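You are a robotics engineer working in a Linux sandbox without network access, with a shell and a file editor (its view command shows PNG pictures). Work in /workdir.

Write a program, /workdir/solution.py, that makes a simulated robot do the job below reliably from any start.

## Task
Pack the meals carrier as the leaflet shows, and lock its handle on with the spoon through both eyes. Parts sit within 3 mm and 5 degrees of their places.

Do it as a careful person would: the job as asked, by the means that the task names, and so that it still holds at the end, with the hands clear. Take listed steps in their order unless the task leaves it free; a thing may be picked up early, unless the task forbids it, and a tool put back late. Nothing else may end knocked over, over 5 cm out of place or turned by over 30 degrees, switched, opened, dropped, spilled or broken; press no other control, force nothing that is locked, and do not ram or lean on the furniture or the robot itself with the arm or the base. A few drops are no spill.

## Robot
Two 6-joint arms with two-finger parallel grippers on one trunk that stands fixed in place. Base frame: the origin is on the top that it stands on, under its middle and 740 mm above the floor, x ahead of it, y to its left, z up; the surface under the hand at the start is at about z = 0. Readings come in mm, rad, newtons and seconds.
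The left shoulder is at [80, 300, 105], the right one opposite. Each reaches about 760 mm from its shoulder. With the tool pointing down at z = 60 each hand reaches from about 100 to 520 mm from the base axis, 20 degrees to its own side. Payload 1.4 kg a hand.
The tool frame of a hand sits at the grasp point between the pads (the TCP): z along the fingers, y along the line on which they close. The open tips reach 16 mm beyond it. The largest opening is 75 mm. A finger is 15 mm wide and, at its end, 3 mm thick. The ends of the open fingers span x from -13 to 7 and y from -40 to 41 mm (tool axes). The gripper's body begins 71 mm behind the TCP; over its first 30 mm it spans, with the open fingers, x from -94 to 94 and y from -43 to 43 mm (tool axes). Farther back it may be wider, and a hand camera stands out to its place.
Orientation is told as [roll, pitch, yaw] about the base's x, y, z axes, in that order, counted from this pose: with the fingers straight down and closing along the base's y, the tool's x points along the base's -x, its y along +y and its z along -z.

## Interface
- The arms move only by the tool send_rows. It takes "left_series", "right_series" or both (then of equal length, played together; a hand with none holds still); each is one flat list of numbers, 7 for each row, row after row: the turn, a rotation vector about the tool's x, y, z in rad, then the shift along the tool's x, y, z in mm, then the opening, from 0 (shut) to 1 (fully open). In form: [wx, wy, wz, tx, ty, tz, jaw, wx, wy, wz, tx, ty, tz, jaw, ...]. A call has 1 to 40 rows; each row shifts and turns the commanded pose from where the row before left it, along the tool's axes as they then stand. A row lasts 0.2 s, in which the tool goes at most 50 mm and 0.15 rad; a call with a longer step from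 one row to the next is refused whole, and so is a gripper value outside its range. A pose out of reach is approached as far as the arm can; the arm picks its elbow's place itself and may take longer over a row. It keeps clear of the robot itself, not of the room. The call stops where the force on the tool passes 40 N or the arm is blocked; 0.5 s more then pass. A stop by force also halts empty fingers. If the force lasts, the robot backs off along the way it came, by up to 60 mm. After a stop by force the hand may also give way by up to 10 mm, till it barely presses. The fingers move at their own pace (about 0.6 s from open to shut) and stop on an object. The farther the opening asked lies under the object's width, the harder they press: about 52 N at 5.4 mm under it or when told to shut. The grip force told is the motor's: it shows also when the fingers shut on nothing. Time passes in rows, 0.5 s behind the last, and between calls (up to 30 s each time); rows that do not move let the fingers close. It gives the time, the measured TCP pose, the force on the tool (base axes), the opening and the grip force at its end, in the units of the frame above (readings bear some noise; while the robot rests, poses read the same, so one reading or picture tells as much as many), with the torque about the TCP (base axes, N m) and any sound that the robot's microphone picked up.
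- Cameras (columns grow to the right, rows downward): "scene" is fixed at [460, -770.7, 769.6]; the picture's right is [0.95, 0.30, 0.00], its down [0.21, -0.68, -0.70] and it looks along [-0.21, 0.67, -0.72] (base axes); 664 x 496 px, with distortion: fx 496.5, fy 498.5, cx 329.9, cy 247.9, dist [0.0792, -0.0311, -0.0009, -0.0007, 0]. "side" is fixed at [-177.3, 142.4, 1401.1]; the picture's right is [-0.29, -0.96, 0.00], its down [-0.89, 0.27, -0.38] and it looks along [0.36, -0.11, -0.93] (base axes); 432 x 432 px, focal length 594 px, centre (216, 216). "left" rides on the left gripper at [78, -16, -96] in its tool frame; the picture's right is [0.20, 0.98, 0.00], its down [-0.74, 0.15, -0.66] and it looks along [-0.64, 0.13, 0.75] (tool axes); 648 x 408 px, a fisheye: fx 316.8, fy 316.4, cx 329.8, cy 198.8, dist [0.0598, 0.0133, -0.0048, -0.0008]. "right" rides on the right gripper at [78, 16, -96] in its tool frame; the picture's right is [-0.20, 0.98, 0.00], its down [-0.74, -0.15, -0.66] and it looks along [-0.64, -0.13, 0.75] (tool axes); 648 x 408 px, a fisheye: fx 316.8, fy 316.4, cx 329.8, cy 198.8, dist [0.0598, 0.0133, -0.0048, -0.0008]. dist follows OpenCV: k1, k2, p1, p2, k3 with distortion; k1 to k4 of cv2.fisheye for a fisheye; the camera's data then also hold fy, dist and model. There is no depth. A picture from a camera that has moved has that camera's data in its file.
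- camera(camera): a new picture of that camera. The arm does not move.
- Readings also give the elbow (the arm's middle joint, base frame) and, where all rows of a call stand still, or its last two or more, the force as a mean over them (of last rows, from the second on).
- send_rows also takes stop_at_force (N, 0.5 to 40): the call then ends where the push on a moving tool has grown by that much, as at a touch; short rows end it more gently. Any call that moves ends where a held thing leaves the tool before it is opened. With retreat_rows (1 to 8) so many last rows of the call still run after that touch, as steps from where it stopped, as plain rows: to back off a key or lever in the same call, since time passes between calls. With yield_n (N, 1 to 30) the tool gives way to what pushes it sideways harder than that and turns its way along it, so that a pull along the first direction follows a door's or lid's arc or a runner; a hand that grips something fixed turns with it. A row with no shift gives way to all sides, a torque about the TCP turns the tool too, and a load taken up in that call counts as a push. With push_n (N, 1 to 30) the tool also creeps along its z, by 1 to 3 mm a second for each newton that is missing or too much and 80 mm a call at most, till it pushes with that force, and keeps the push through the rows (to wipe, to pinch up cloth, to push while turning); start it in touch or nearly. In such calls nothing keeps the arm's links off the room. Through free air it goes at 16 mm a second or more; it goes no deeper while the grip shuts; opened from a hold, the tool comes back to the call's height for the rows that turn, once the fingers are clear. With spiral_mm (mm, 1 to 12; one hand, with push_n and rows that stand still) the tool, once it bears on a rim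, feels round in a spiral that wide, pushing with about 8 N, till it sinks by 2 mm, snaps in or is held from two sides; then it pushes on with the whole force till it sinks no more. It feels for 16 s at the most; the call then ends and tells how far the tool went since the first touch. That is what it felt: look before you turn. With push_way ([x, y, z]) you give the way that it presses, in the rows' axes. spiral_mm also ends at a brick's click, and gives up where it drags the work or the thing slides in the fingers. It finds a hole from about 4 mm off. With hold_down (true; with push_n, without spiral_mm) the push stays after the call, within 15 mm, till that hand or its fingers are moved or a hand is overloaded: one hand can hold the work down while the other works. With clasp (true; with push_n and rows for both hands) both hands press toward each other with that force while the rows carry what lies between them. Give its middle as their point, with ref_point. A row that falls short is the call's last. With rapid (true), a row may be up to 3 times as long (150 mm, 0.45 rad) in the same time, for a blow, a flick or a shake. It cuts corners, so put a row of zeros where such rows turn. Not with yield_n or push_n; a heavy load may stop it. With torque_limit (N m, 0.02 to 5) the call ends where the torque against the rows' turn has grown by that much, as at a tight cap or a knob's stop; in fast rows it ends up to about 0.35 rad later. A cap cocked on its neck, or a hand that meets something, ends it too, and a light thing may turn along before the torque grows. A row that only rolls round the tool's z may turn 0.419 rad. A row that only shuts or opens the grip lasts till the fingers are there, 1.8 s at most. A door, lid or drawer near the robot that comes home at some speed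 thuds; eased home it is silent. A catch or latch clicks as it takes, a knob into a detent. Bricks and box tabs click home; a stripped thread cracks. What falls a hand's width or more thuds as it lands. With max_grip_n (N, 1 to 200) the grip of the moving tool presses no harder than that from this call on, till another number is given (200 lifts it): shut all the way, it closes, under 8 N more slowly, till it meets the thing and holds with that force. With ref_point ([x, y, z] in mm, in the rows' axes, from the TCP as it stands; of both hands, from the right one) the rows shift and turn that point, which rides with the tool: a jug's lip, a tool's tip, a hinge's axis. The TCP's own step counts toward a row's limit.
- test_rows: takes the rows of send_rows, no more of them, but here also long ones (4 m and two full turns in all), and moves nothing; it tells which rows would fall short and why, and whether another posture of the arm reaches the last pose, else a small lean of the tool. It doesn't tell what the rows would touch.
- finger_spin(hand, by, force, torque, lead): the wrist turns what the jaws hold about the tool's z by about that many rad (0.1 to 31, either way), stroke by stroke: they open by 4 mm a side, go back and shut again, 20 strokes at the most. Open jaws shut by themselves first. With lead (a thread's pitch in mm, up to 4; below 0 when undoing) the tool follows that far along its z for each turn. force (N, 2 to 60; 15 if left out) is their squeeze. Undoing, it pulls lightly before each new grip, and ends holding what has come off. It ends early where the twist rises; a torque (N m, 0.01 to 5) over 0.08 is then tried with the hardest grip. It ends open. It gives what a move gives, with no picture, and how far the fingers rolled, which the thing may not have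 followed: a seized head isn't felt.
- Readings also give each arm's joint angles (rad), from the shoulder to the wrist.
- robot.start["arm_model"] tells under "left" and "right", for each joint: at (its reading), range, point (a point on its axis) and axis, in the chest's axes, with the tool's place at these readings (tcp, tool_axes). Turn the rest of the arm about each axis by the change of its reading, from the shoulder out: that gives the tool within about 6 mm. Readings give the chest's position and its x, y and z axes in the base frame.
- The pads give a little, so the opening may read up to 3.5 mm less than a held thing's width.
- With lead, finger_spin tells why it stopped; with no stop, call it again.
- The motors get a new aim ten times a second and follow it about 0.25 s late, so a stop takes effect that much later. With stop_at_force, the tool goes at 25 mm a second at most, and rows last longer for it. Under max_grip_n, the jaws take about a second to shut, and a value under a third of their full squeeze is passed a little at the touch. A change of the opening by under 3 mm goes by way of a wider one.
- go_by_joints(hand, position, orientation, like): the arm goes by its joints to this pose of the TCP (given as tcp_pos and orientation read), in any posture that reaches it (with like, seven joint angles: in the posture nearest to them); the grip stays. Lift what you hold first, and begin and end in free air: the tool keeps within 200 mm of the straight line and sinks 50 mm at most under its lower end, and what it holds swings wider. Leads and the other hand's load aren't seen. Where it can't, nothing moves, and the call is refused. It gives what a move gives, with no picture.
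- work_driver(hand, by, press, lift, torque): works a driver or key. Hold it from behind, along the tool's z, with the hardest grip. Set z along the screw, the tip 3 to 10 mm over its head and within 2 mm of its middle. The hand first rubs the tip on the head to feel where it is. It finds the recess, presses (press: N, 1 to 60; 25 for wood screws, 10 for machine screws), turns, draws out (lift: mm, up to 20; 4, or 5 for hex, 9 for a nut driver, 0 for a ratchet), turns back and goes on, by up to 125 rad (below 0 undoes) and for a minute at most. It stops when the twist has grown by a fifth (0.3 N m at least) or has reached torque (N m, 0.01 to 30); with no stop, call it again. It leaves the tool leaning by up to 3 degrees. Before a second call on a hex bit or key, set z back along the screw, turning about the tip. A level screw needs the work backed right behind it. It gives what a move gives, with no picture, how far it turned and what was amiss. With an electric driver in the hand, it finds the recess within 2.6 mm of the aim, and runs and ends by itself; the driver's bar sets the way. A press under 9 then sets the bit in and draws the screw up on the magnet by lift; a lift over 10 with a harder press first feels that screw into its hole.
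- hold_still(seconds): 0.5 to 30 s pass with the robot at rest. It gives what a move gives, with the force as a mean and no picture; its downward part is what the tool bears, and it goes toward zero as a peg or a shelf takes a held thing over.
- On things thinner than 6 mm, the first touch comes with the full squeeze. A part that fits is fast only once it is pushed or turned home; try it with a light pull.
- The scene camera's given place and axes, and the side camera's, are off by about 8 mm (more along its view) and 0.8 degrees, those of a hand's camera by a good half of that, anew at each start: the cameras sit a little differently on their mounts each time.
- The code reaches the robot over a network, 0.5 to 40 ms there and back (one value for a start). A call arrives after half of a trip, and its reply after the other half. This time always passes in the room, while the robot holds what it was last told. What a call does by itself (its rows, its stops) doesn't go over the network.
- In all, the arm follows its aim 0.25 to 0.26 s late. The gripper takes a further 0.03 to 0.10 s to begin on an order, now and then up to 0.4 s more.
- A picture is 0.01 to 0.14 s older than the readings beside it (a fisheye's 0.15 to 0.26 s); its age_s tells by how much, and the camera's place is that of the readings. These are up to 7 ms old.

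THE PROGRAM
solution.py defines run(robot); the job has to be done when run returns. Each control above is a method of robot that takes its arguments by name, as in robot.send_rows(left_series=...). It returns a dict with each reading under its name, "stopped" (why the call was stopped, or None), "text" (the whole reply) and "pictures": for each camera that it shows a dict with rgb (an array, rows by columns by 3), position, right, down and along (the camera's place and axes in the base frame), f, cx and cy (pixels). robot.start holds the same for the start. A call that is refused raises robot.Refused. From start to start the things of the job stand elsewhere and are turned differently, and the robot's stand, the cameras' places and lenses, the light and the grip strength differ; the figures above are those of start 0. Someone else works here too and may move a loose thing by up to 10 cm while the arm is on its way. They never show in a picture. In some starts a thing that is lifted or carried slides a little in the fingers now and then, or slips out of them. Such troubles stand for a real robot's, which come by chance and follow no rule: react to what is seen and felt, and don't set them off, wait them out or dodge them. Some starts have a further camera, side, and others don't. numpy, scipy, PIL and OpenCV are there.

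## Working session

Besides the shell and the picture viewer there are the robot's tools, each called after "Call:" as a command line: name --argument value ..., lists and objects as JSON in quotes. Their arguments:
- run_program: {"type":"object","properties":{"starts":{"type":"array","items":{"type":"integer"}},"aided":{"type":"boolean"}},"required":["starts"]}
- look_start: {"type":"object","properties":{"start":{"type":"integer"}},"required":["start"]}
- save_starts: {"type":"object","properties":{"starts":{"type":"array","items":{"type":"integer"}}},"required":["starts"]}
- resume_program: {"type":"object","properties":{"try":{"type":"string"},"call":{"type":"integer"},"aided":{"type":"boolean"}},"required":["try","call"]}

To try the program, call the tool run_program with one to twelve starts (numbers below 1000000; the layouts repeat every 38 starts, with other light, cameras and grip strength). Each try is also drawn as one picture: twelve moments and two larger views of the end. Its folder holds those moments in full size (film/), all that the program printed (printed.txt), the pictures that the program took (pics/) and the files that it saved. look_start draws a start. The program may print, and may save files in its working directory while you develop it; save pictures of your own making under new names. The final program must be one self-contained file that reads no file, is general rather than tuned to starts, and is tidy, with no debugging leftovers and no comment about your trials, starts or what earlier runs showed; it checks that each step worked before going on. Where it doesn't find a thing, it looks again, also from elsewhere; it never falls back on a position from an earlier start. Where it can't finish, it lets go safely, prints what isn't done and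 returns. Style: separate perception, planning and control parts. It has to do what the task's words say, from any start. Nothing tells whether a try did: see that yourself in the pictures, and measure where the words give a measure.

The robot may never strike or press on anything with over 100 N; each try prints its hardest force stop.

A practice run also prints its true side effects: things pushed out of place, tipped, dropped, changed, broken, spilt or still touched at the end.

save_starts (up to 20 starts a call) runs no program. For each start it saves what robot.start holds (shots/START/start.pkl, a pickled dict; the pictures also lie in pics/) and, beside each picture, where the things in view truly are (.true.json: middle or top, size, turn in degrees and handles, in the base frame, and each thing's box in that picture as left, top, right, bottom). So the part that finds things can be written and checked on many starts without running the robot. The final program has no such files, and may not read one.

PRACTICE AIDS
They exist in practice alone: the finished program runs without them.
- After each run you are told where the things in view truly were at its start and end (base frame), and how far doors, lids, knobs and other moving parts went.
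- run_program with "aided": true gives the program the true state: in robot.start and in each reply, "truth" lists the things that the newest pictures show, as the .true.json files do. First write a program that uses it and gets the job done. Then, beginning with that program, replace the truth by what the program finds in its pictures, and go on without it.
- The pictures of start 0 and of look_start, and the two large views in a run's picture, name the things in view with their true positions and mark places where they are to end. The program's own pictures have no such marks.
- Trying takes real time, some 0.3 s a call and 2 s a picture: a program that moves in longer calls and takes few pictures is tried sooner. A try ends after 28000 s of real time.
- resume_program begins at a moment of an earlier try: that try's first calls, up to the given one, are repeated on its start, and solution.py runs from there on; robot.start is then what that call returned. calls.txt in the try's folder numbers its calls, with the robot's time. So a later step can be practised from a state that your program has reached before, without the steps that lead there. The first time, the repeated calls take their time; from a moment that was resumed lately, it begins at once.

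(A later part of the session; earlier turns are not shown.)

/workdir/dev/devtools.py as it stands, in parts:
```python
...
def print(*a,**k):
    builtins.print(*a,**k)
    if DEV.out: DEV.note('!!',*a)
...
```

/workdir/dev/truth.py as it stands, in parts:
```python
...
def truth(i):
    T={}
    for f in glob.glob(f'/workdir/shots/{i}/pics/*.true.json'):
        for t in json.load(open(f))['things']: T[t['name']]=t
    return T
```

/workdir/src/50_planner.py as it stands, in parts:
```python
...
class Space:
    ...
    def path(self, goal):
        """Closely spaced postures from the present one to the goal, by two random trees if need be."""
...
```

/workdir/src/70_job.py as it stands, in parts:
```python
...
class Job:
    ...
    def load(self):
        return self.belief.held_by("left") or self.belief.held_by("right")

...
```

View /workdir/dev/a.png

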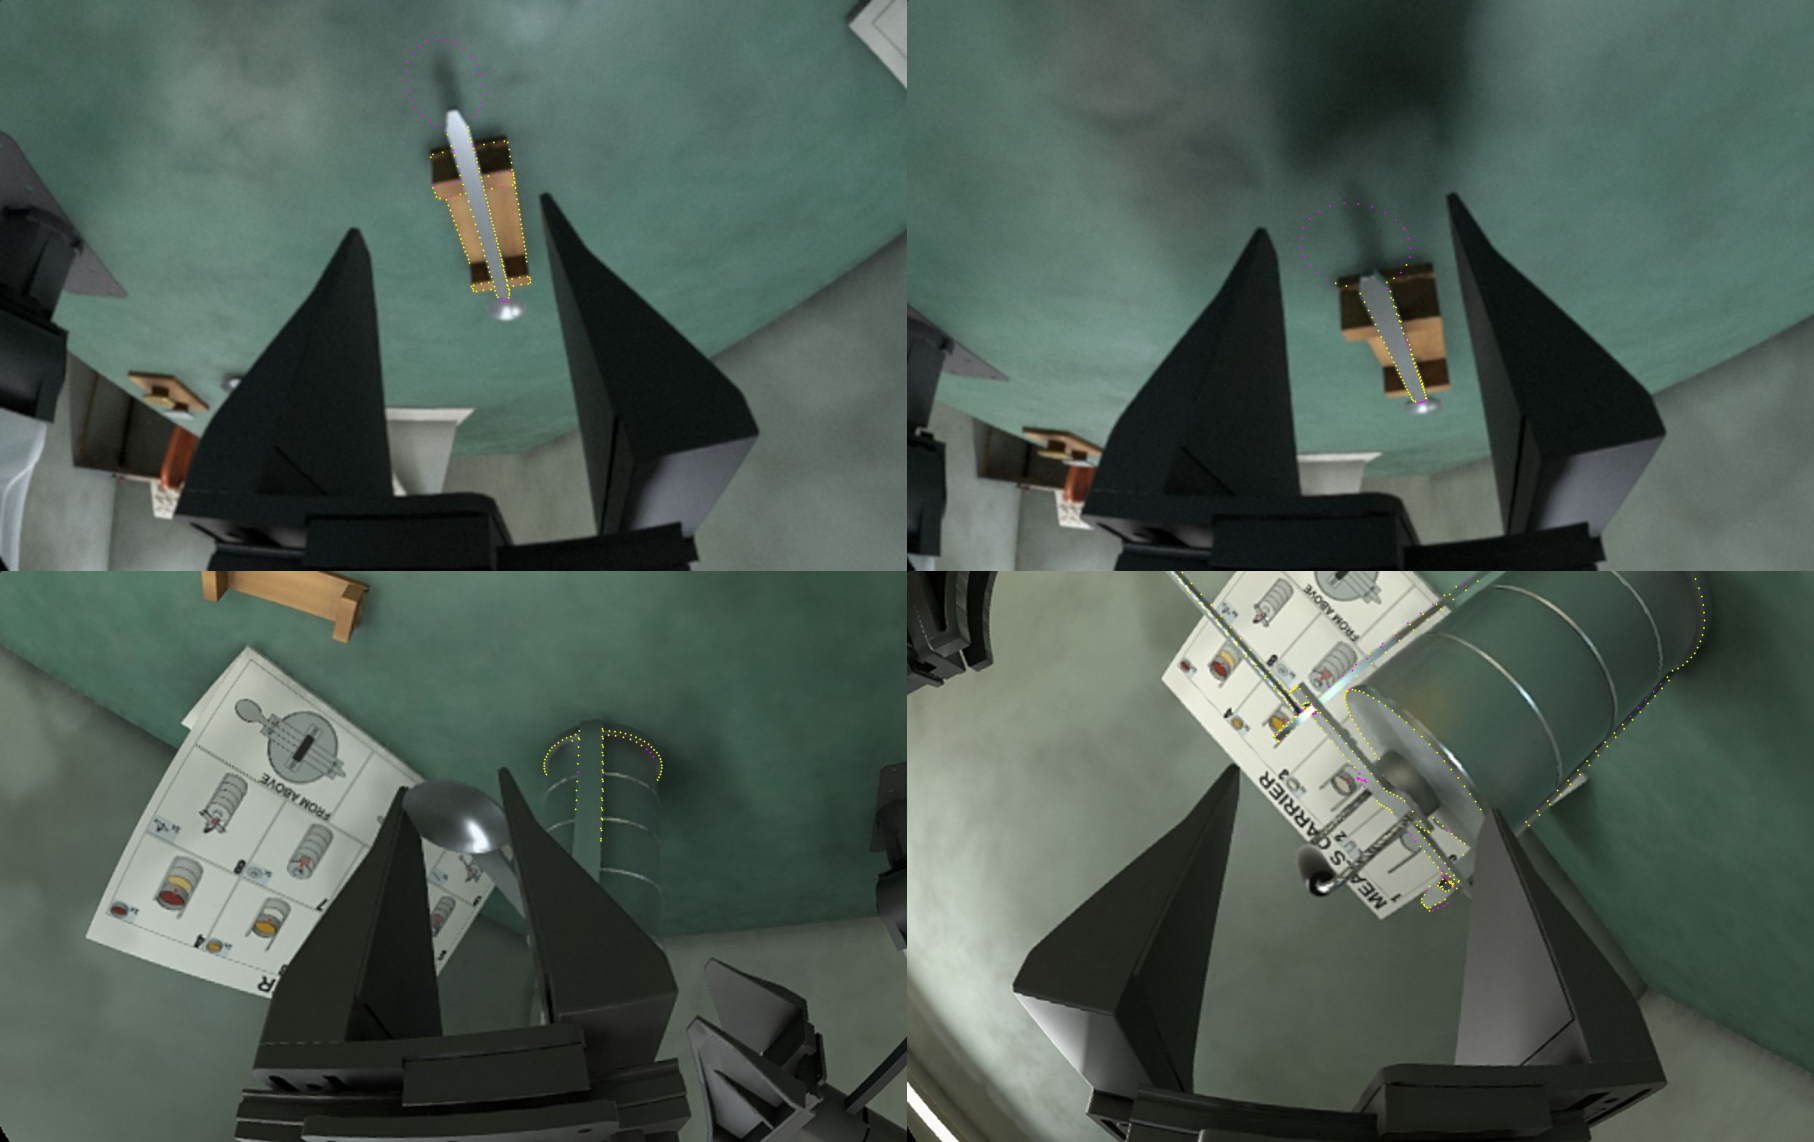

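```bash
cd /workdir && for s in 78 107; do echo "=== $s"; grep "layout\|ERRAND\|!!\|FOUND" runs/020_start$s/trace.txt | cut -c1-150 | head -34; done; echo == 98; W=110 dev/tr 20 98 170 280 1 | grep "frame\|!!\|gate" | head -40
```

```text
=== 78
  79 FOUND frame(271,127,2)~1 rice (286,276,0)~2 dal t(131,-44,0)~2 curry(416,299,0)~2 empty(293,-207,0)~0 cup(300,-69,0)~1 lid(348,544,0)~4 handl(439
  79 layout tot 6.6 frame(290,70,63) [0.5 1.5 0.9 0.9 0.1 3.  0.6 3.8 0.8]
  79 ERRAND frame [290.0 70.0 0.0 | 0.0 0.0 y63.9]
 169 layout tot 5.8 frame(320,60,59) [0.1 1.4 0.9 1.  0.3 3.1 0.5 2.5 0.7]
 169 ERRAND frame [320.0 60.0 0.0 | 0.0 0.0 y59.9]
 254 layout tot 6.2 frame(250,100,70) [0.1 2.1 0.9 1.2 0.8 3.2 0.6 2.6 0.7]
 254 ERRAND frame [250.0 100.0 0.0 | 0.0 0.0 y70.3]
 335 layout tot 6.3 frame(250,100,70) [0.1 2.1 0.9 1.2 0.8 3.2 0.6 2.9 0.6]
 335 ERRAND frame [250.0 100.0 0.0 | 0.0 0.0 y70.3]
 406 layout tot 6.3 frame(250,100,70) [0.1 2.1 0.9 1.2 0.8 3.2 0.6 2.9 0.6]
 406 ERRAND frame [250.0 100.0 0.0 | 0.0 0.0 y70.3]
 482 layout tot 6.3 frame(250,100,70) [0.1 2.1 0.9 1.2 0.8 3.2 0.6 2.9 0.6]
 482 ERRAND frame [250.0 100.0 0.0 | 0.0 0.0 y70.3]
 558 layout tot 6.4 frame(290,80,50) [0.1 2.2 0.9 1.3 0.1 3.1 0.5 3.1 0.7]
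 558 ERRAND frame [290.0 80.0 0.0 | 0.0 0.0 y50.2]
 633 layout tot 6.3 frame(250,100,70) [0.1 2.1 0.9 1.2 0.8 3.2 0.6 2.9 0.6]
 633 ERRAND frame [250.0 100.0 0.0 | 0.0 0.0 y70.3]
 707 layout tot 6.4 frame(290,80,50) [0.1 2.2 0.9 1.3 0.1 3.1 0.5 3.1 0.7]
 707 ERRAND frame [290.0 80.0 0.0 | 0.0 0.0 y50.2]
 776 layout tot 6.3 frame(250,100,70) [0.1 2.1 0.9 1.2 0.8 3.2 0.6 2.9 0.7]
 776 ERRAND frame [250.0 100.0 0.0 | 0.0 0.0 y70.3]
 849 layout tot 6.3 frame(250,100,70) [0.1 2.1 0.9 1.2 0.8 3.2 0.6 2.9 0.6]
 849 ERRAND frame [250.0 100.0 0.0 | 0.0 0.0 y70.3]
 920 layout tot 6.3 frame(250,100,70) [0.1 2.1 0.9 1.2 0.8 3.2 0.6 2.9 0.6]
 920 ERRAND frame [250.0 100.0 0.0 | 0.0 0.0 y70.3]
 992 layout tot 6.3 frame(250,100,70) [0.1 2.1 0.9 1.2 0.8 3.2 0.6 2.9 0.6]
 992 ERRAND frame [250.0 100.0 0.0 | 0.0 0.0 y70.3]
1026 !! Setback: the frame does not show where it should be
1032 layout tot 6.4 frame(290,80,50) [0.3 2.3 0.9 1.3 0.1 3.1 0.6 3.1 0.7]
1032 ERRAND frame [290.0 80.0 0.0 | 0.0 0.0 y50.2]
1054 !! Setback: the frame has moved
1054 layout tot 6.4 frame(290,80,50) [0.2 2.3 0.9 1.3 0.1 3.1 0.6 3.1 0.7]
1054 ERRAND frame [290.0 80.0 0.0 | 0.0 0.0 y50.2]
1124 layout tot 6.3 frame(250,100,70) [0.1 2.1 0.9 1.2 0.8 3.2 0.6 2.9 0.6]
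=== 107
 166 FOUND dal t(124,134,0)~3 curry(311,641,0)~4 empty(170,-58,0)~1 cup(346,257,0)~2 lid(519,581,0)~4 handl(387,388,60)~3 spoon(456,85,-66)~2 rest(455
 166 !! Setback: not found: frame, rice tin
 328 FOUND dal t(124,133,0)~2 curry(311,641,0)~3 empty(171,-59,0)~1 cup(346,256,0)~2 lid(519,581,0)~4 handl(387,388,60)~3 spoon(456,86,-66)~2 rest(455
 328 !! Setback: not found: frame, rice tin
 498 FOUND dal t(124,134,0)~2 curry(311,641,0)~3 empty(170,-59,0)~1 cup(345,256,0)~2 lid(519,581,0)~3 handl(388,388,60)~3 spoon(456,86,-66)~2 rest(455
 498 !! Setback: not found: frame, rice tin
 658 FOUND dal t(124,134,0)~2 curry(311,641,0)~4 empty(170,-58,0)~1 cup(345,256,0)~2 lid(519,581,0)~3 handl(387,388,60)~3 spoon(456,85,-66)~1 rest(455
 658 !! Setback: not found: frame, rice tin
 814 FOUND dal t(124,134,0)~2 curry(311,641,0)~4 empty(170,-59,0)~1 cup(345,257,0)~2 lid(519,581,0)~4 handl(387,388,60)~3 spoon(456,85,-66)~2 rest(455
 814 !! Setback: not found: frame, rice tin
 970 FOUND dal t(124,133,0)~2 curry(310,641,0)~4 empty(171,-59,0)~0 cup(345,257,0)~2 lid(518,582,0)~4 handl(387,389,60)~3 spoon(456,86,-66)~2 rest(455
 970 !! Setback: not found: frame, rice tin
1140 FOUND dal t(124,133,0)~2 curry(311,641,0)~3 empty(171,-59,0)~1 cup(345,256,0)~2 lid(518,581,0)~3 handl(387,388,60)~3 spoon(456,86,-66)~2 rest(455
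1140 !! Setback: not found: frame, rice tin
1314 FOUND dal t(124,133,0)~2 curry(310,641,0)~3 empty(170,-59,0)~1 cup(345,256,0)~2 lid(518,581,0)~3 handl(387,388,60)~3 spoon(456,85,-66)~2 rest(455
1314 !! Setback: not found: frame, rice tin
1483 FOUND dal t(124,133,0)~2 curry(310,641,0)~3 empty(171,-59,0)~1 cup(345,256,0)~2 lid(518,581,0)~3 handl(387,388,60)~3 spoon(456,86,-66)~2 rest(454
1483 !! Setback: not found: frame, rice tin
1640 FOUND dal t(124,133,0)~1 curry(310,641,0)~3 empty(171,-60,0)~0 cup(345,256,0)~2 lid(518,581,0)~3 handl(387,388,60)~3 spoon(456,86,-66)~2 rest(455
1640 !! Setback: not found: frame, rice tin
1675 !! Not packed: rice tin, dal tin, curry tin, empty tin, cup, lid, handle, spoon
1675 !! END t=1675 real 3022 cpu 795 pics 200 calls 429
== 98
 175 #26 l frame n80 sup 0.37 z2.5 d 5.8/1.0 W[289.6 78.8 2.8 | -0.9 0.5 y166.2] 
 179 #27 l frame n101 sup 0.26 z2.4 d 1.3/0.4 W[285.7 80.9 -1.2 | -0.0 -0.2 y166.0] 
 183 #28 l frame n128 sup 0.20 z1.9 d 3.1/0.5 W[283.6 83.0 -2.1 | 0.2 -0.4 y166.0] 
 183 !! Setback: the frame does not show where it should be
 189 layout tot 14.4 frame(390,50,52) [1. 1.4 0.9 1.2 0.9 3.8 0.5 0.4 6.3]
 189 ERRAND frame [390.0 50.0 0.0 | 0.0 0.0 y52.4]
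 221 #29 l frame n32 sup 0.17 z0.7 d 1.3/0.3 W[284.3 82.2 -0.4 | 0.1 -0.1 y166.0] 
 225 #30 l frame n79 sup 0.07 z0.9 d 0.6/0.6 W[284.8 81.1 0.3 | 0.1 0.0 y166.9] 
 230 #31 l frame n108 sup 0.12 z1.1 d 0.9/0.3 W[285.6 80.7 -0.6 | -0.2 -0.1 y166.5] 
 230 !! Setback: the frame does not show where it should be
 236 layout tot 14.5 frame(390,50,52) [1.1 1.4 0.9 1.2 0.9 3.8 0.5 0.4 6.3]
 236 ERRAND frame [390.0 50.0 0.0 | 0.0 0.0 y52.4]
 268 #32 l frame n106 sup 0.33 z2.2 d 3.4/0.5 W[284.5 84.7 -0.1 | -0.1 -0.1 y166.7] 
 271 #33 l frame n122 sup 0.36 z1.1 d 2.0/0.3 W[287.2 81.8 0.3 | -0.2 0.1 y166.5] 
 274 #34 l frame n137 sup 0.29 z1.5 d 2.5/0.8 W[286.7 83.4 -0.0 | -0.1 -0.1 y165.5] 
 274 !! Setback: the frame does not show where it should be
 279 layout tot 14.3 frame(350,80,58) [1.2 1.4 0.9 1.1 0.7 3.8 0.4 0.4 6.2]
 279 ERRAND frame [350.0 80.0 0.0 | 0.0 0.0 y58.4]
```

```bash
cd /workdir && ls runs/020_start107 | grep -v "^s[0-9]\|^v[0-9]\|^ck"; ls runs/020_start107/film; head -12 runs/020_start107/calls.txt | cut -c1-200; grep "guess frame\|guess rice" runs/020_start107/trace.txt | head -14; python -c "
import cv2,numpy as np,glob,pickle
fs=sorted(glob.glob('runs/020_start107/film/*'))
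ims=[cv2.resize(cv2.imread(f),(648,484)) for f in (fs[0],fs[1])]
P=[cv2.imdecode(pickle.load(open('runs/020_start107/s%03d.pkl'%k,'rb'))['png'],1)[...,::-1] for k in (0,2,4,6)]
cv2.imwrite('dev/a.png',np.vstack([np.hstack(ims),np.hstack(P[:2]),np.hstack(P[2:])]))
"
```

```text
calls.txt
film
film.png
log.pkl
pics
printed.txt
solution.py
trace.txt
00_0s.png
01_49s.png
02_77s.png
03_166s.png
04_236s.png
05_377s.png
06_484s.png
07_722s.png
08_896s.png
09_1237s.png
10_1448s.png
11_1675s.png
1 2.0 s send_rows
2 4.1 s send_rows
3 7.8 s send_rows
4 8.6 s go_by_joints
5 8.6 s camera
6 11.0 s send_rows
7 11.7 s go_by_joints
8 11.8 s camera
9 19.4 s send_rows
10 19.4 s camera
11 24.9 s send_rows
12 25.0 s camera
  99   guess frame s0.30 (516,579) m0.00
  99   guess frame s0.29 (162,-72) m0.00
  99   guess frame s0.25 (522,576) m0.00
  99   guess frame s0.25 (177,-60) m0.00
  99   guess frame s0.24 (168,441) m0.00
  99   guess frame s0.23 (516,582) m0.00
  99   guess rice tin s0.38 (474,537) m0.00 t0.86
  99   guess rice tin s0.32 (177,441) m0.00
  99   guess rice tin s0.30 (483,528) m0.00 t0.86
  99   guess rice tin s0.27 (147,483) m0.00
  99   guess rice tin s0.24 (174,453) m0.00
  99   guess rice tin s0.22 (174,405) m0.33 t0.92 f-0.88/8
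  99   guess frame s0.24 (168,441) m0.00
  99   guess frame s0.19 (261,-471) m0.00
```

View /workdir/dev/a.png

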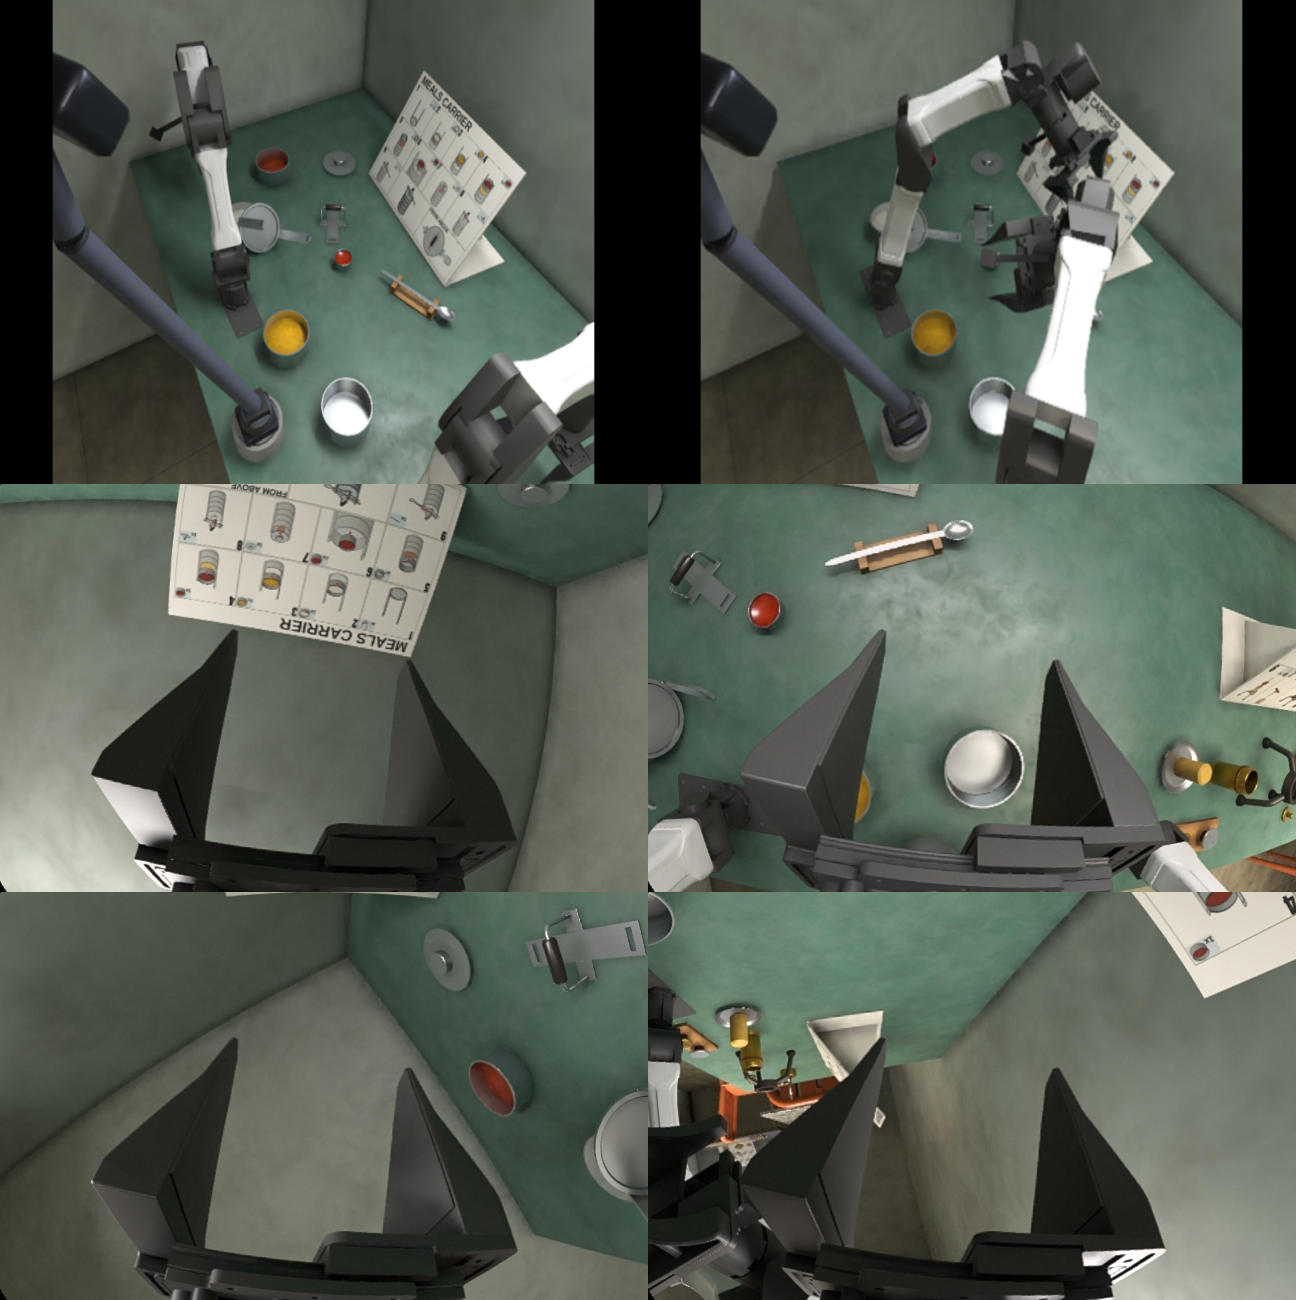

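Call:
look_start --start 107

```text
t: 0.0
left_tcp_pos: [84.2, 647.5, 125.0]
left_orientation: [0.007, 0.007, 0.005]
left_force: [-0.1, 0.7, 0.4]
left_wrist_torque: [0.0, -0.01, -0.01]
left_finger_gap: 75.0
left_finger_force: 0.1
left_joint angles: [-1.374, 0.311, 0.0, 1.468, 1.358, 1.58, -1.368]
left_elbow: [80.2, 398.9, 356.0]
right_tcp_pos: [397.7, -296.6, 103.6]
right_orientation: [0.005, 0.023, 0.0]
right_force: [-1.2, 0.9, -0.3]
right_wrist_torque: [0.0, -0.01, -0.03]
right_finger_gap: 75.0
right_finger_force: 0.0
right_joint angles: [0.007, 0.45, 0.0, 1.36, 1.354, 1.566, 0.007]
right_elbow: [195.1, -299.2, 343.0]
chest position: [-0.1, -0.0, 105.2]
chest axes: [[1.0, 0.0, 0.0], [0.0, 1.0, 0.0], [0.0, 0.0, 1.0]]
pictures: runs/021_start107/pics/000_scene.png, runs/021_start107/pics/000_right.png, runs/021_start107/pics/000_left.png, runs/021_start107/pics/000_side.png
```

Call:
save_starts --starts '[69,107,145,183,221,259]'

```text
shots/69: start.pkl, pics/000_scene.true.json, pics/000_right.true.json, pics/000_left.true.json, pics/000_side.true.json
shots/107: start.pkl, pics/000_scene.true.json, pics/000_right.true.json, pics/000_left.true.json, pics/000_side.true.json
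shots/145: start.pkl, pics/000_scene.true.json, pics/000_right.true.json, pics/000_left.true.json, pics/000_side.true.json
shots/183: start.pkl, pics/000_scene.true.json, pics/000_right.true.json, pics/000_left.true.json, pics/000_side.true.json
start 221: the simulator could not run this start; take another
shots/259: start.pkl, pics/000_scene.true.json, pics/000_right.true.json, pics/000_left.true.json, pics/000_side.true.json
```

```bash
cd /workdir && cat dev/truth.py; python - <<'E'
import json,glob
for s in (31,69,107,145,183,259):
    T={}
    for f in glob.glob(f'shots/{s}/pics/*.true.json'):
        d=json.load(open(f))
        for t in (d if isinstance(d,list) else d.get('things',d)):
            T[t['name']]=t
    print(s,[(n[:9],T[n]['centre'],T[n].get('tilt'),T[n].get('yaw')) for n in ('carrier frame','boiled rice tin','locking spoon') if n in T])
E
python -c "
import cv2,numpy as np
a=cv2.imread('/workdir/runs/021_start107/pics/000_scene.png');b=cv2.imread('/workdir/shots/107/pics/000_side.png');print(a.shape,b.shape)
cv2.imwrite('/workdir/dev/a.png',np.hstack([a,cv2.resize(b[100:330,0:230],(a.shape[0],a.shape[0]),interpolation=cv2.INTER_CUBIC)]))"
```

```text
import json,glob
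def truth(i):
    T={}
    for f in glob.glob(f'/workdir/shots/{i}/pics/*.true.json'):
        for t in json.load(open(f))['things']: T[t['name']]=t
    return T
31 [('carrier f', [183.0, 339.0, 111.0], 53, 161.0), ('boiled ri', [148.0, 479.0, 24.0], 0, -106.0), ('locking s', [455.0, 85.0, 24.0], 0, -66.0)]
69 [('carrier f', [183.0, 339.0, 111.0], 53, 161.0), ('boiled ri', [148.0, 479.0, 24.0], 0, -106.0), ('locking s', [455.0, 85.0, 24.0], 0, -66.0)]
107 [('carrier f', [183.0, 339.0, 111.0], 53, 161.0), ('boiled ri', [148.0, 479.0, 24.0], 0, -106.0), ('locking s', [455.0, 85.0, 24.0], 0, -66.0)]
145 [('carrier f', [177.0, 343.0, 119.0], 42, 153.0), ('boiled ri', [148.0, 479.0, 24.0], 0, -106.0), ('locking s', [455.0, 85.0, 24.0], 0, -66.0)]
183 [('carrier f', [183.0, 339.0, 111.0], 53, 161.0), ('boiled ri', [148.0, 479.0, 24.0], 0, -106.0), ('locking s', [455.0, 85.0, 24.0], 0, -66.0)]
259 [('carrier f', [183.0, 339.0, 111.0], 53, 161.0), ('boiled ri', [148.0, 479.0, 24.0], 0, -106.0), ('locking s', [455.0, 85.0, 24.0], 0, -66.0)]
(496, 664, 3) (432, 432, 3)
```

View /workdir/dev/a.png

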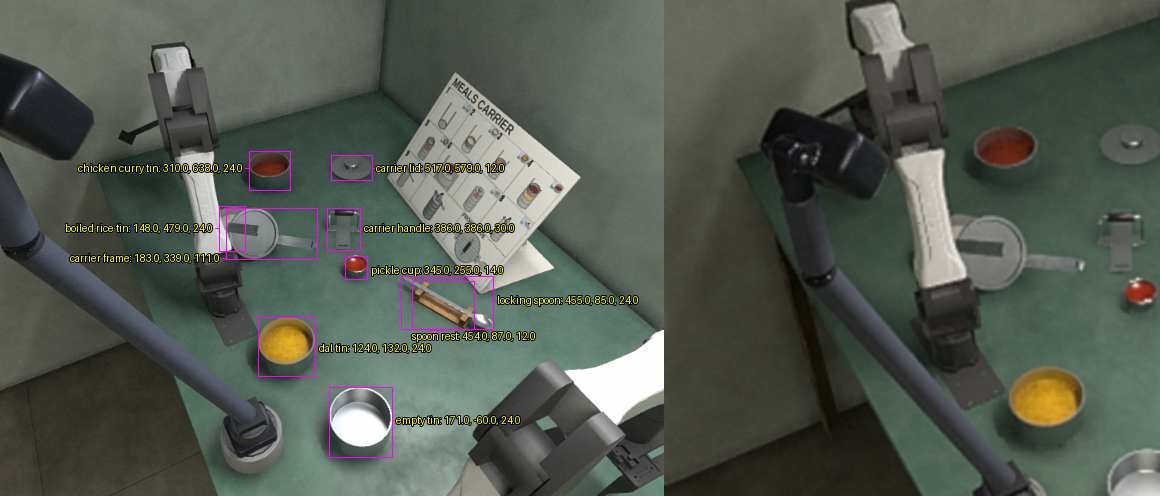

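```bash
cd /workdir && python - <<'E'
import sys;sys.path.insert(0,'dev')
from truth import truth
for s in range(38):
    T=truth(s)
    bad=[(n,t['centre'],t['tilt']) for n,t in T.items() if t.get('tilt',0)>1 and n!='leaflet']
    if bad: print(s,bad)
print(truth(31)['carrier frame'])
E
tail -25 runs/020_start107/printed.txt | cut -c1-250 | tail -5
```

```text
31 [('carrier frame', [183.0, 339.0, 111.0], 53)]
{'name': 'carrier frame', 'centre': [183.0, 339.0, 111.0], 'size': [120.0, 112.0, 221.0], 'yaw': 161.0, 'tilt': 53, 'foot_top_z': [-20.0, 241.0], 'box': [-59, 123, 151, 337]}
Setback: not found: frame, rice tin
Setback: not found: frame, rice tin
Setback: not found: frame, rice tin
Not packed: rice tin, dal tin, curry tin, empty tin, cup, lid, handle, spoon
END t=1675 real 3022 cpu 795 pics 200 calls 429
```

```bash
cd /workdir && export OMP_NUM_THREADS=1 OPENBLAS_NUM_THREADS=1; python -c "
import cv2,numpy as np
L=[(98,26),(98,28),(98,31),(98,34)]
ims=[cv2.resize(cv2.imread('runs/020_start%d/v%03d.jpg'%k),None,fx=0.65,fy=0.65,interpolation=cv2.INTER_AREA) for k in L]
cv2.imwrite('dev/a.png',np.vstack([np.hstack(ims[i:i+2]) for i in (0,2)]))
import pickle
for k in (20,24,25,26,28,31,34): s=pickle.load(open('runs/020_start98/s%03d.pkl'%k,'rb'));print(k,s['t'],s['truth']['carrier frame'])
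"; W=110 dev/tr 20 98 130 172 1 | grep "frame\|!!\|gate"
```

```text
20 150.6 {'name': 'carrier frame', 'centre': [285.0, 78.0, 117.0], 'size': [120.0, 112.0, 221.0], 'yaw': -14.0, 'tilt': 0, 'foot_top_z': [7.0, 227.0]}
24 163.2 {'name': 'carrier frame', 'centre': [284.0, 80.0, 110.0], 'size': [120.0, 112.0, 221.0], 'yaw': -13.0, 'tilt': 0, 'foot_top_z': [0.0, 221.0]}
25 163.2 {'name': 'carrier frame', 'centre': [284.0, 80.0, 110.0], 'size': [120.0, 112.0, 221.0], 'yaw': -13.0, 'tilt': 0, 'foot_top_z': [0.0, 221.0]}
26 174.9 {'name': 'carrier frame', 'centre': [333.0, 15.0, 110.0], 'size': [120.0, 112.0, 221.0], 'yaw': -13.0, 'tilt': 0, 'foot_top_z': [0.0, 221.0]}
28 183.3 {'name': 'carrier frame', 'centre': [333.0, 15.0, 110.0], 'size': [120.0, 112.0, 221.0], 'yaw': -13.0, 'tilt': 0, 'foot_top_z': [0.0, 221.0]}
31 229.5 {'name': 'carrier frame', 'centre': [333.0, 15.0, 110.0], 'size': [120.0, 112.0, 221.0], 'yaw': -13.0, 'tilt': 0, 'foot_top_z': [0.0, 221.0]}
34 274.4 {'name': 'carrier frame', 'centre': [333.0, 15.0, 110.0], 'size': [120.0, 112.0, 221.0], 'yaw': -13.0, 'tilt': 0, 'foot_top_z': [0.0, 221.0]}
 130 #17 r frame n105 sup 0.90 z0.3 d 1.2/0.3 W[281.9 84.6 78.6 | 0.2 -0.0 y136.5] 
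 143 #18 r frame n103 sup 0.89 z0.3 d 0.1/0.0 W[284.5 77.9 77.1 | -0.1 0.3 y165.7] 
 143 #19 l frame n152 sup 0.84 z1.7 d 0.9/0.4 W[284.2 78.0 77.5 | -0.2 0.4 y165.6] 
 151 #20 r frame n103 sup 0.92 z0.3 d 0.1/0.0 W[285.3 79.3 6.9 | 0.0 -0.0 y166.1] 
 151 #21 l frame n242 sup 0.84 z1.6 d 0.8/0.2 W[285.7 79.4 6.9 | -0.1 0.1 y166.1] 
 151 gate [ 0.7 0.3 -1.2] 1
 152 #22 r frame n103 sup 0.86 z0.5 d 0.2/0.0 W[284.9 81.4 0.3 | 0.0 -0.3 y166.3] 
 152 #23 l frame n247 sup 0.84 z1.1 d 0.3/0.1 W[285.0 81.4 0.3 | 0.0 -0.1 y166.2] 
 163 #24 r frame n83 sup 0.82 z0.6 d 1.3/0.1 W[285.0 81.1 0.1 | 0.1 -0.0 y166.5] 
 163 #25 l frame n248 sup 0.81 z1.2 d 0.9/0.2 W[285.2 81.4 0.0 | -0.0 0.0 y166.2] 
 163 ERRAND frame [350.0 80.0 0.0 | 0.0 0.0 y58.4]
```

View /workdir/dev/a.png

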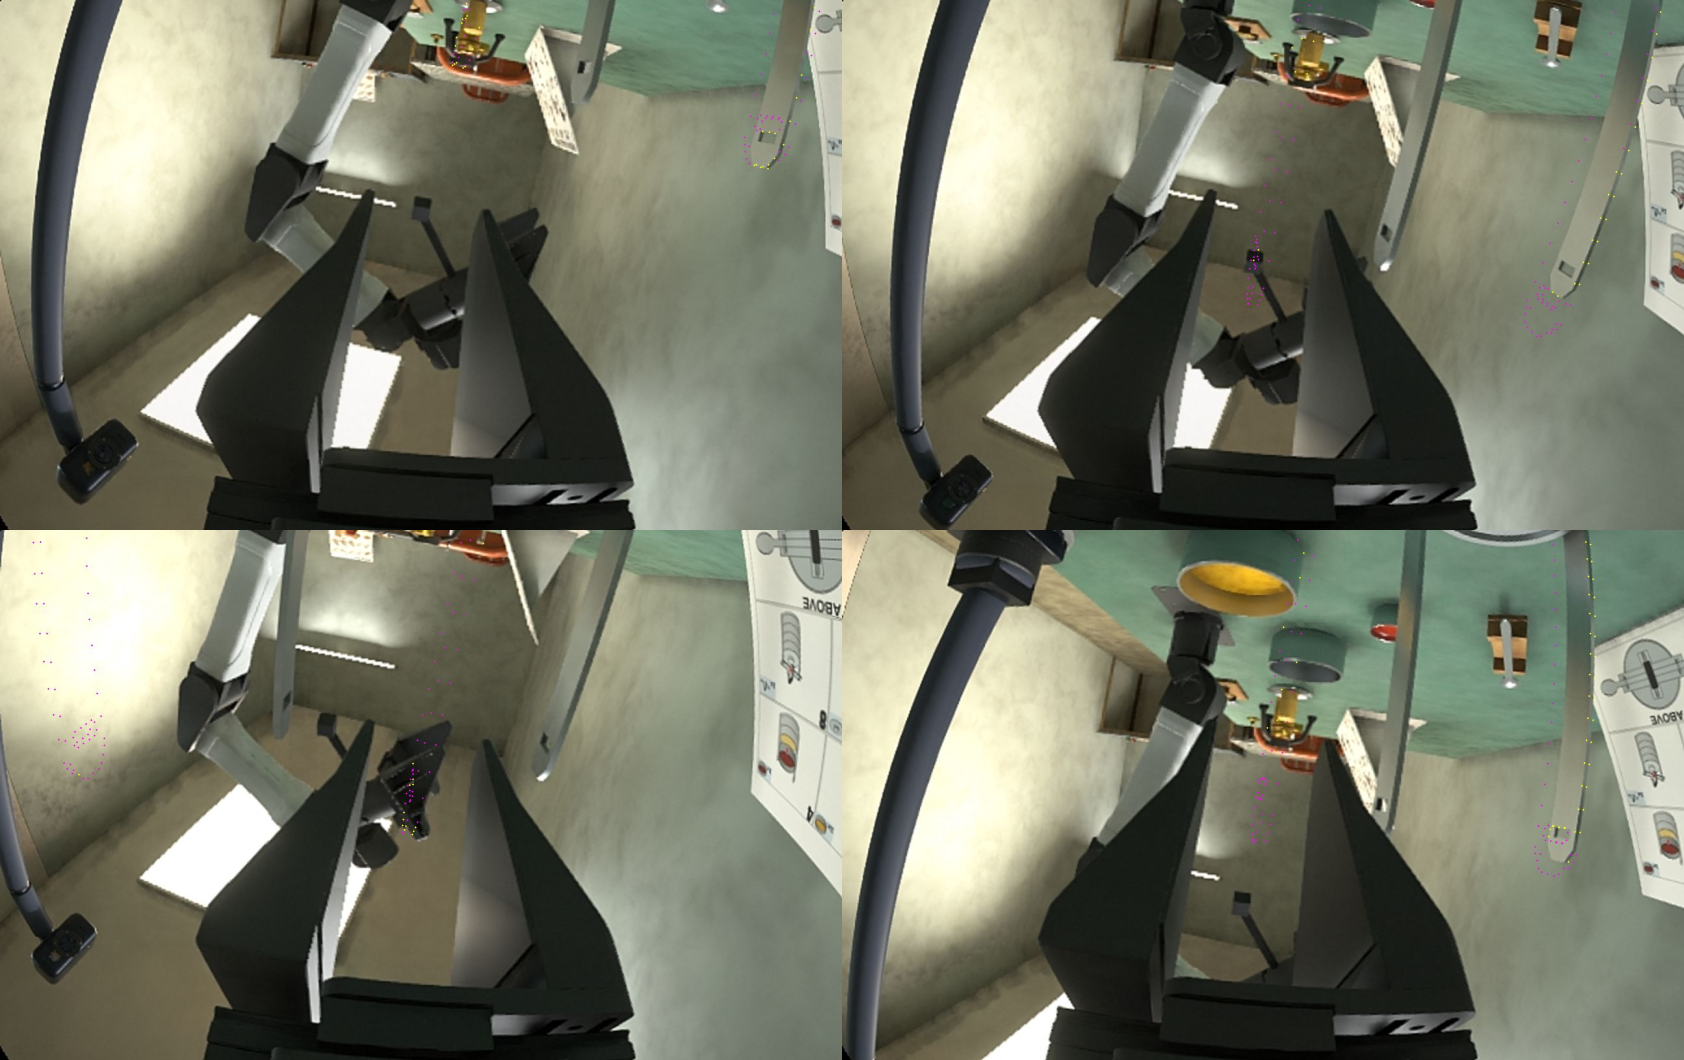

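```bash
cd /workdir && for s in 81 84 99; do echo "=== $s"; t=$(grep -m1 "ERRAND spoon" runs/020_start$s/trace.txt | awk '{print $1}'); W=125 dev/tr 20 $s $t 9999 1 | grep -v " frame n\| lid n\| handle n\| rest n\|== ck" | head -42; done
```

```text
=== 81
1123 SEATED handle 0.49 [-1.1 -1.0 197.5 | -0.0 -0.2 y-0.1] true [ -0.9 -0.5 227. ] 0 [293.0, 61.0, 110.0] 63.0
1123 ERRAND spoon seat
1131 #183 r spoon n105 sup 0.92 z2.5 d 2.2/0.4 W[380.8 -325.3 0.1 | 0.0 0.1 y-122.4] 
1135 #184 r spoon n105 sup 0.89 z2.6 d 1.5/0.2 W[380.7 -325.1 0.1 | 0.1 0.2 y-122.3] 
1139 #185 r spoon n101 sup 0.70 z1.1 d 1.6/0.4 W[380.7 -325.4 -0.0 | 0.0 0.0 y-122.5] 
1139 gate [ 0.7 -0.4 -1.8] 12
1142 right grip 27.2
1148 #186 r spoon n89 sup 0.61 z2.1 d 6.1/6.6 W[384.1 -328.7 75.3 | -3.7 5.4 y-123.8] 
1148 cost 0.1
1157 #187 r spoon n73 sup 0.67 z5.5 d 5.2/4.3 [-182.2 7.1 183.1 | -1.8 -4.0 y-179.0] 
1157 #188 l spoon n44 sup 0.70 z2.5 d 2.3/0.3 [-183.9 7.0 183.6 | -2.0 -3.9 y-179.0] 
1162 #189 r spoon n55 sup 0.66 z1.5 d 0.8/0.6 [-168.3 0.5 177.8 | 0.9 -0.2 y179.9] 
1162 #190 l spoon n68 sup 0.94 z3.3 d 0.7/0.7 [-168.2 0.8 178.2 | 0.3 -0.5 y179.9] 
1162 gate [-0.5 0.5 -2.5] 12
1167 #191 r spoon n54 sup 0.62 z1.5 d 0.8/0.7 [-169.1 0.1 178.7 | 1.0 -0.3 y179.8] 
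1167 #192 l spoon n68 sup 0.96 z3.5 d 0.7/0.7 [-169.0 0.3 179.1 | 0.4 -0.4 y179.9] 
1167 gate [-1.2 -0.1 -1.8] 13
1172 #193 r spoon n52 sup 0.67 z1.2 d 0.3/0.4 [-167.4 -1.0 179.9 | 0.2 0.1 y-179.8] 
1172 #194 l spoon n70 sup 0.92 z2.3 d 0.3/0.5 [-167.2 -0.9 180.1 | -0.2 0.0 y-179.8] 
1172 gate [ 0.3 -0.5 0.4] 4
1188 #195 r spoon n36 sup 0.69 z1.6 d 0.4/0.2 [-50.5 0.3 179.7 | 0.3 0.2 y-179.8] 
1188 #196 l spoon n94 sup 0.88 z2.3 d 1.0/0.1 [-50.3 0.4 179.0 | 0.3 0.1 y-179.8] 
1188 gate [ 0.2 0.8 -1.2] 7
1194 #197 r spoon n38 sup 0.73 z0.9 d 0.1/0.2 [-50.4 -0.2 180.8 | 0.2 -0.1 y179.9] 
1194 #198 l spoon n94 sup 0.92 z1.6 d 0.6/0.1 [-50.3 -0.3 180.4 | 0.1 -0.1 y179.9] 
1194 gate [ 0.2 -0.6 0.4] 4
1198 #199 r spoon n27 sup 0.68 z0.8 d 0.2/0.3 [-25.8 -1.7 181.1 | 0.1 0.0 y180.0] 
1198 #200 l spoon n104 sup 0.90 z0.8 d 0.2/0.1 [-25.6 -1.6 181.0 | -0.1 0.0 y180.0] 
1198 gate [ 0.4 -1.7 1.3] 1
1200 #201 r spoon n25 sup 0.71 z2.3 d 1.0/0.5 [-18.6 -0.7 181.0 | -0.4 -0.1 y179.7] 
1200 #202 l spoon n107 sup 0.88 z1.7 d 0.9/0.3 [-18.9 -0.7 180.3 | -0.1 0.0 y179.7] 
1200 held [-18.8 -0.7 180.4 | -0.1 0.0 y179.7]
1205 #203 r spoon n69 sup 0.60 z1.7 d 2.6/0.7 [-16.3 -1.2 177.9 | -0.1 -0.0 y-179.6] 
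1205 #204 l spoon n114 sup 0.86 z0.5 d 0.1/0.1 [-16.5 -1.1 178.0 | -0.1 -0.0 y-179.7] 
1217 SEATED spoon 1.11 [-15.7 0.2 178.0 | -0.0 -0.0 y-179.4] true [-17.5 1.2 201. ] 0 [293.0, 61.0, 110.0] 63.0
1217 !! Setback: the spoon does not sit right
1229 #205 l spoon n75 sup 0.58 z1.2 d 2.3/0.2 [-17.9 0.4 178.1 | -0.0 0.0 y-179.5] 
1240 #206 r spoon n81 sup 0.64 z1.6 d 0.7/0.1 [-18.2 0.6 178.2 | -0.1 0.0 y-179.6] 
1240 SEATED spoon 0.37 [-18.0 0.6 178.1 | -0.0 0.0 y-179.5] true [-17.5 1.2 201. ] 0 [293.0, 61.0, 110.0] 63.0
1246 !! The carrier is packed and locked.
1246 !! END t=1246 real 2683 cpu 478 pics 207 calls 744
=== 84
 686 SEATED handle 0.34 [-0.1 -1.0 197.5 | 0.0 -0.0 y0.0] true [ 0.5 -0.8 227. ] 0 [279.0, 210.0, 110.0] 58.0
 686 ERRAND spoon seat
 694 #148 r spoon n128 sup 0.90 z0.9 d 0.9/0.2 W[405.3 -346.7 0.1 | -0.0 0.0 y-101.7] 
 694 #148 r leaflet n109 sup 0.97 z1.6 d 0.3/0.1 W[603.6 -194.7 0.1 | 0.1 -0.0 y-85.4] 
 698 #149 r spoon n105 sup 0.88 z0.4 d 0.4/0.1 W[405.3 -346.5 0.0 | 0.0 0.0 y-101.7] 
 702 #150 r spoon n103 sup 0.88 z1.2 d 0.9/0.1 W[405.4 -345.9 0.1 | 0.0 0.1 y-101.7] 
 702 gate [ 0.2 0.6 -0.8] 1
 705 right grip 27.2
 711 #151 r spoon n91 sup 0.86 z0.7 d 1.3/1.0 W[406.2 -348.1 82.2 | -0.9 0.6 y-101.6] 
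 711 cost 0.0
 724 #152 r spoon n91 sup 0.46 z1.2 d 0.7/0.3 [-187.9 3.4 181.7 | -0.0 -0.6 y-179.3] 
 724 #153 l spoon n36 sup 0.87 z4.6 d 3.1/3.1 [-186.4 4.4 179.5 | 0.5 -3.5 y-179.4] 
 730 #154 r spoon n91 sup 0.70 z2.0 d 0.7/0.5 [-168.2 -0.4 180.5 | 0.1 0.6 y-179.6] 
 730 #155 l spoon n47 sup 0.70 z2.0 d 1.0/0.7 [-169.0 -0.6 180.2 | 0.4 1.2 y-179.7] 
 730 gate [-1.2 0.5 -0.3] 22
 751 #157 l spoon n73 sup 0.86 z3.0 d 3.5/2.8 [-53.0 2.3 179.0 | 0.4 -2.4 y-179.8] DIST1.0
 751 #156 r spoon n65 sup 0.54 z1.6 d 0.7/0.1 [-52.9 2.8 179.3 | 0.3 -2.4 y-179.8] DIST1.0
 751 gate [-2.3 2. -1.3] 42
 756 #159 l spoon n73 sup 0.86 z3.0 d 3.2/2.8 [-53.0 3.1 178.7 | 0.1 -3.1 y180.0] DIST1.0
 756 #158 r spoon n62 sup 0.45 z2.6 d 1.0/0.5 [-52.7 2.7 179.6 | 0.0 -2.8 y-179.7] DIST1.0
 756 gate [-2.5 1.6 -1.3] 54
 762 #160 r spoon n71 sup 0.51 z1.8 d 1.0/0.3 [-49.0 -0.1 180.7 | 0.2 0.1 y-180.0] 
 762 #161 l spoon n70 sup 0.84 z3.5 d 1.1/1.4 [-49.6 0.6 180.0 | 0.2 -1.2 y180.0] 
 762 gate [0.9 0.1 0.2] 21
 766 #162 r spoon n67 sup 0.46 z1.1 d 0.6/0.4 [-26.4 0.1 179.3 | 0.4 0.0 y-180.0] 
 766 #163 l spoon n70 sup 0.74 z2.6 d 0.6/1.1 [-26.4 0.8 179.4 | 0.1 -1.1 y179.9] 
 766 gate [-0.3 0.2 -0.5] 19
 768 #164 r spoon n62 sup 0.51 z3.2 d 0.3/0.8 [-17.2 -0.4 179.3 | 0.7 0.0 y179.9] 
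 768 #165 l spoon n73 sup 0.75 z3.4 d 1.5/0.9 [-16.3 0.1 178.9 | 0.1 -0.7 y180.0] 
 768 held [-16.3 0.1 179.1 | 0.2 -0.6 y-180.0]
 772 #166 r spoon n63 sup 0.62 z2.1 d 1.5/0.4 [-25.4 1.2 180.6 | -0.1 0.0 y-180.0] 
 772 #167 l spoon n73 sup 0.77 z3.8 d 1.6/0.9 [-25.7 1.3 179.2 | 0.2 -0.7 y179.9] 
 772 gate [ 0.4 0.9 -0.7] 12
 774 #168 r spoon n63 sup 0.54 z2.1 d 1.2/0.5 [-18.8 0.7 180.7 | -0.3 0.1 y-179.5] 
 774 #169 l spoon n77 sup 0.72 z3.4 d 1.5/0.5 [-19.8 0.9 181.1 | -0.0 -0.2 y-179.6] 
 774 held [-19.7 0.8 180.8 | -0.2 -0.2 y-179.6]
 780 #170 r spoon n69 sup 0.57 z2.0 d 4.7/0.2 [-16.4 0.0 177.9 | 0.1 -0.0 y-179.7] 
 780 #171 l spoon n92 sup 0.62 z1.1 d 0.7/0.1 [-17.1 0.4 178.0 | 0.1 -0.0 y-179.7] 
 792 SEATED spoon 0.83 [-16.7 -1.0 178.0 | 0.0 -0.0 y-179.9] true [-14.7 -1. 201. ] 0 [279.0, 210.0, 110.0] 58.0
 792 !! Setback: the spoon does not sit right
 804 #172 l spoon n90 sup 0.62 z4.2 d 2.4/0.7 [-15.6 0.2 178.2 | 0.1 0.1 y-179.2] 
 813 #173 r spoon n91 sup 0.71 z1.6 d 0.5/0.2 [-15.4 -0.2 178.2 | -0.0 -0.0 y-179.3] 
=== 99
 852 SEATED handle 0.31 [0.1 -0.9 197.4 | 0.0 -0.0 y179.9] true [ -0.3 -1.4 227. ] 0 [350.0, 70.0, 110.0] 57.0
 852 ERRAND spoon seat
 861 #150 r spoon n57 sup 0.85 z1.4 d 2.1/0.3 W[415.9 -248.7 0.1 | -0.0 -0.0 y-64.0] 
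 861 #150 r leaflet n38 sup 0.99 z1.1 d 0.4/0.1 W[624.5 -98.6 0.1 | 0.1 0.0 y-90.4] 
 865 #151 r spoon n65 sup 0.84 z2.1 d 2.4/0.4 W[415.9 -248.7 0.1 | -0.0 0.0 y-64.0] 
 869 #152 r spoon n64 sup 0.78 z1.0 d 1.2/0.2 W[416.0 -248.3 0.0 | -0.0 0.0 y-64.1] 
 869 gate [-0.1 -1.7 -0.7] 6
 872 right grip 27.5
 878 cost 0.4
 890 #155 l spoon n89 sup 0.88 z2.0 d 4.6/6.1 [-186.7 5.6 178.6 | 0.2 -6.3 y-179.5] 
 896 #157 l spoon n89 sup 0.87 z3.6 d 1.3/2.9 [-169.8 -0.3 177.5 | 0.0 -3.0 y-179.5] 
 896 gate [-2.2 -0.7 -2.3] 51
 901 #159 l spoon n88 sup 0.85 z3.2 d 1.3/1.8 [-168.9 1.9 178.8 | -0.2 -2.0 y-179.8] 
 901 gate [-1.4 1.5 -0.7] 34
 903 BLOCKED
 908 #161 l spoon n88 sup 0.86 z2.6 d 0.3/1.3 [-169.2 5.2 182.3 | -0.4 -1.3 y178.4] 
 908 gate [-1.8 1.8 1.6] 36
 914 #163 l spoon n88 sup 0.83 z2.5 d 0.6/1.1 [-168.5 0.8 180.6 | -0.0 -1.2 y179.8] 
 914 gate [-0.9 -0.1 -0.7] 19
 915 BLOCKED
 920 #165 l spoon n89 sup 0.81 z2.3 d 0.8/1.1 [-168.7 6.6 178.0 | 0.0 -1.2 y177.9] 
 920 gate [-1.2 2.3 -0.4] 41
 922 BLOCKED
 927 #167 l spoon n88 sup 0.83 z2.2 d 0.5/0.9 [-169.2 0.2 183.1 | -0.0 -0.5 y179.7] 
 927 gate [-1.5 -0.7 0.3] 9
 928 BLOCKED
 934 #169 l spoon n86 sup 0.75 z2.1 d 0.6/0.8 [-177.9 2.3 175.5 | 0.7 -0.9 y179.0] 
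 934 gate [-10. -0. -2.8] 27
 939 #171 l spoon n86 sup 0.74 z1.3 d 0.7/0.5 [-178.9 3.1 175.1 | 1.4 -0.1 y178.4] 
 939 gate [-10.7 0.1 -4.4] 38
 944 #173 l spoon n87 sup 0.82 z2.4 d 1.0/0.9 [-170.4 2.3 178.0 | -0.0 -0.9 y179.3] 
 944 gate [-2.8 0.6 1.2] 19
 946 BLOCKED
 946 !! Setback: the right hand does not come into line
 951 ERRAND spoon seat
 951 cost 0.8
 963 #175 l spoon n34 sup 0.86 z3.4 d 3.4/1.4 [-188.8 4.4 180.9 | -0.3 -0.8 y177.7] 
 969 #176 r spoon n30 sup 0.37 z2.2 d 2.6/0.8 [-171.9 -1.3 179.1 | 0.9 0.2 y179.0] 
 969 #177 l spoon n41 sup 0.81 z2.6 d 0.5/1.0 [-171.0 0.7 179.8 | 0.1 -0.8 y179.2] 
 969 gate [-3.3 -1.1 -0.3] 18
 974 #178 r spoon n31 sup 0.39 z1.7 d 2.2/1.0 [-172.1 -1.2 179.5 | -0.3 0.0 y179.1] 
 974 #179 l spoon n41 sup 0.83 z2.7 d 0.5/1.0 [-171.6 0.7 179.3 | 0.0 -1.1 y179.8] 
```

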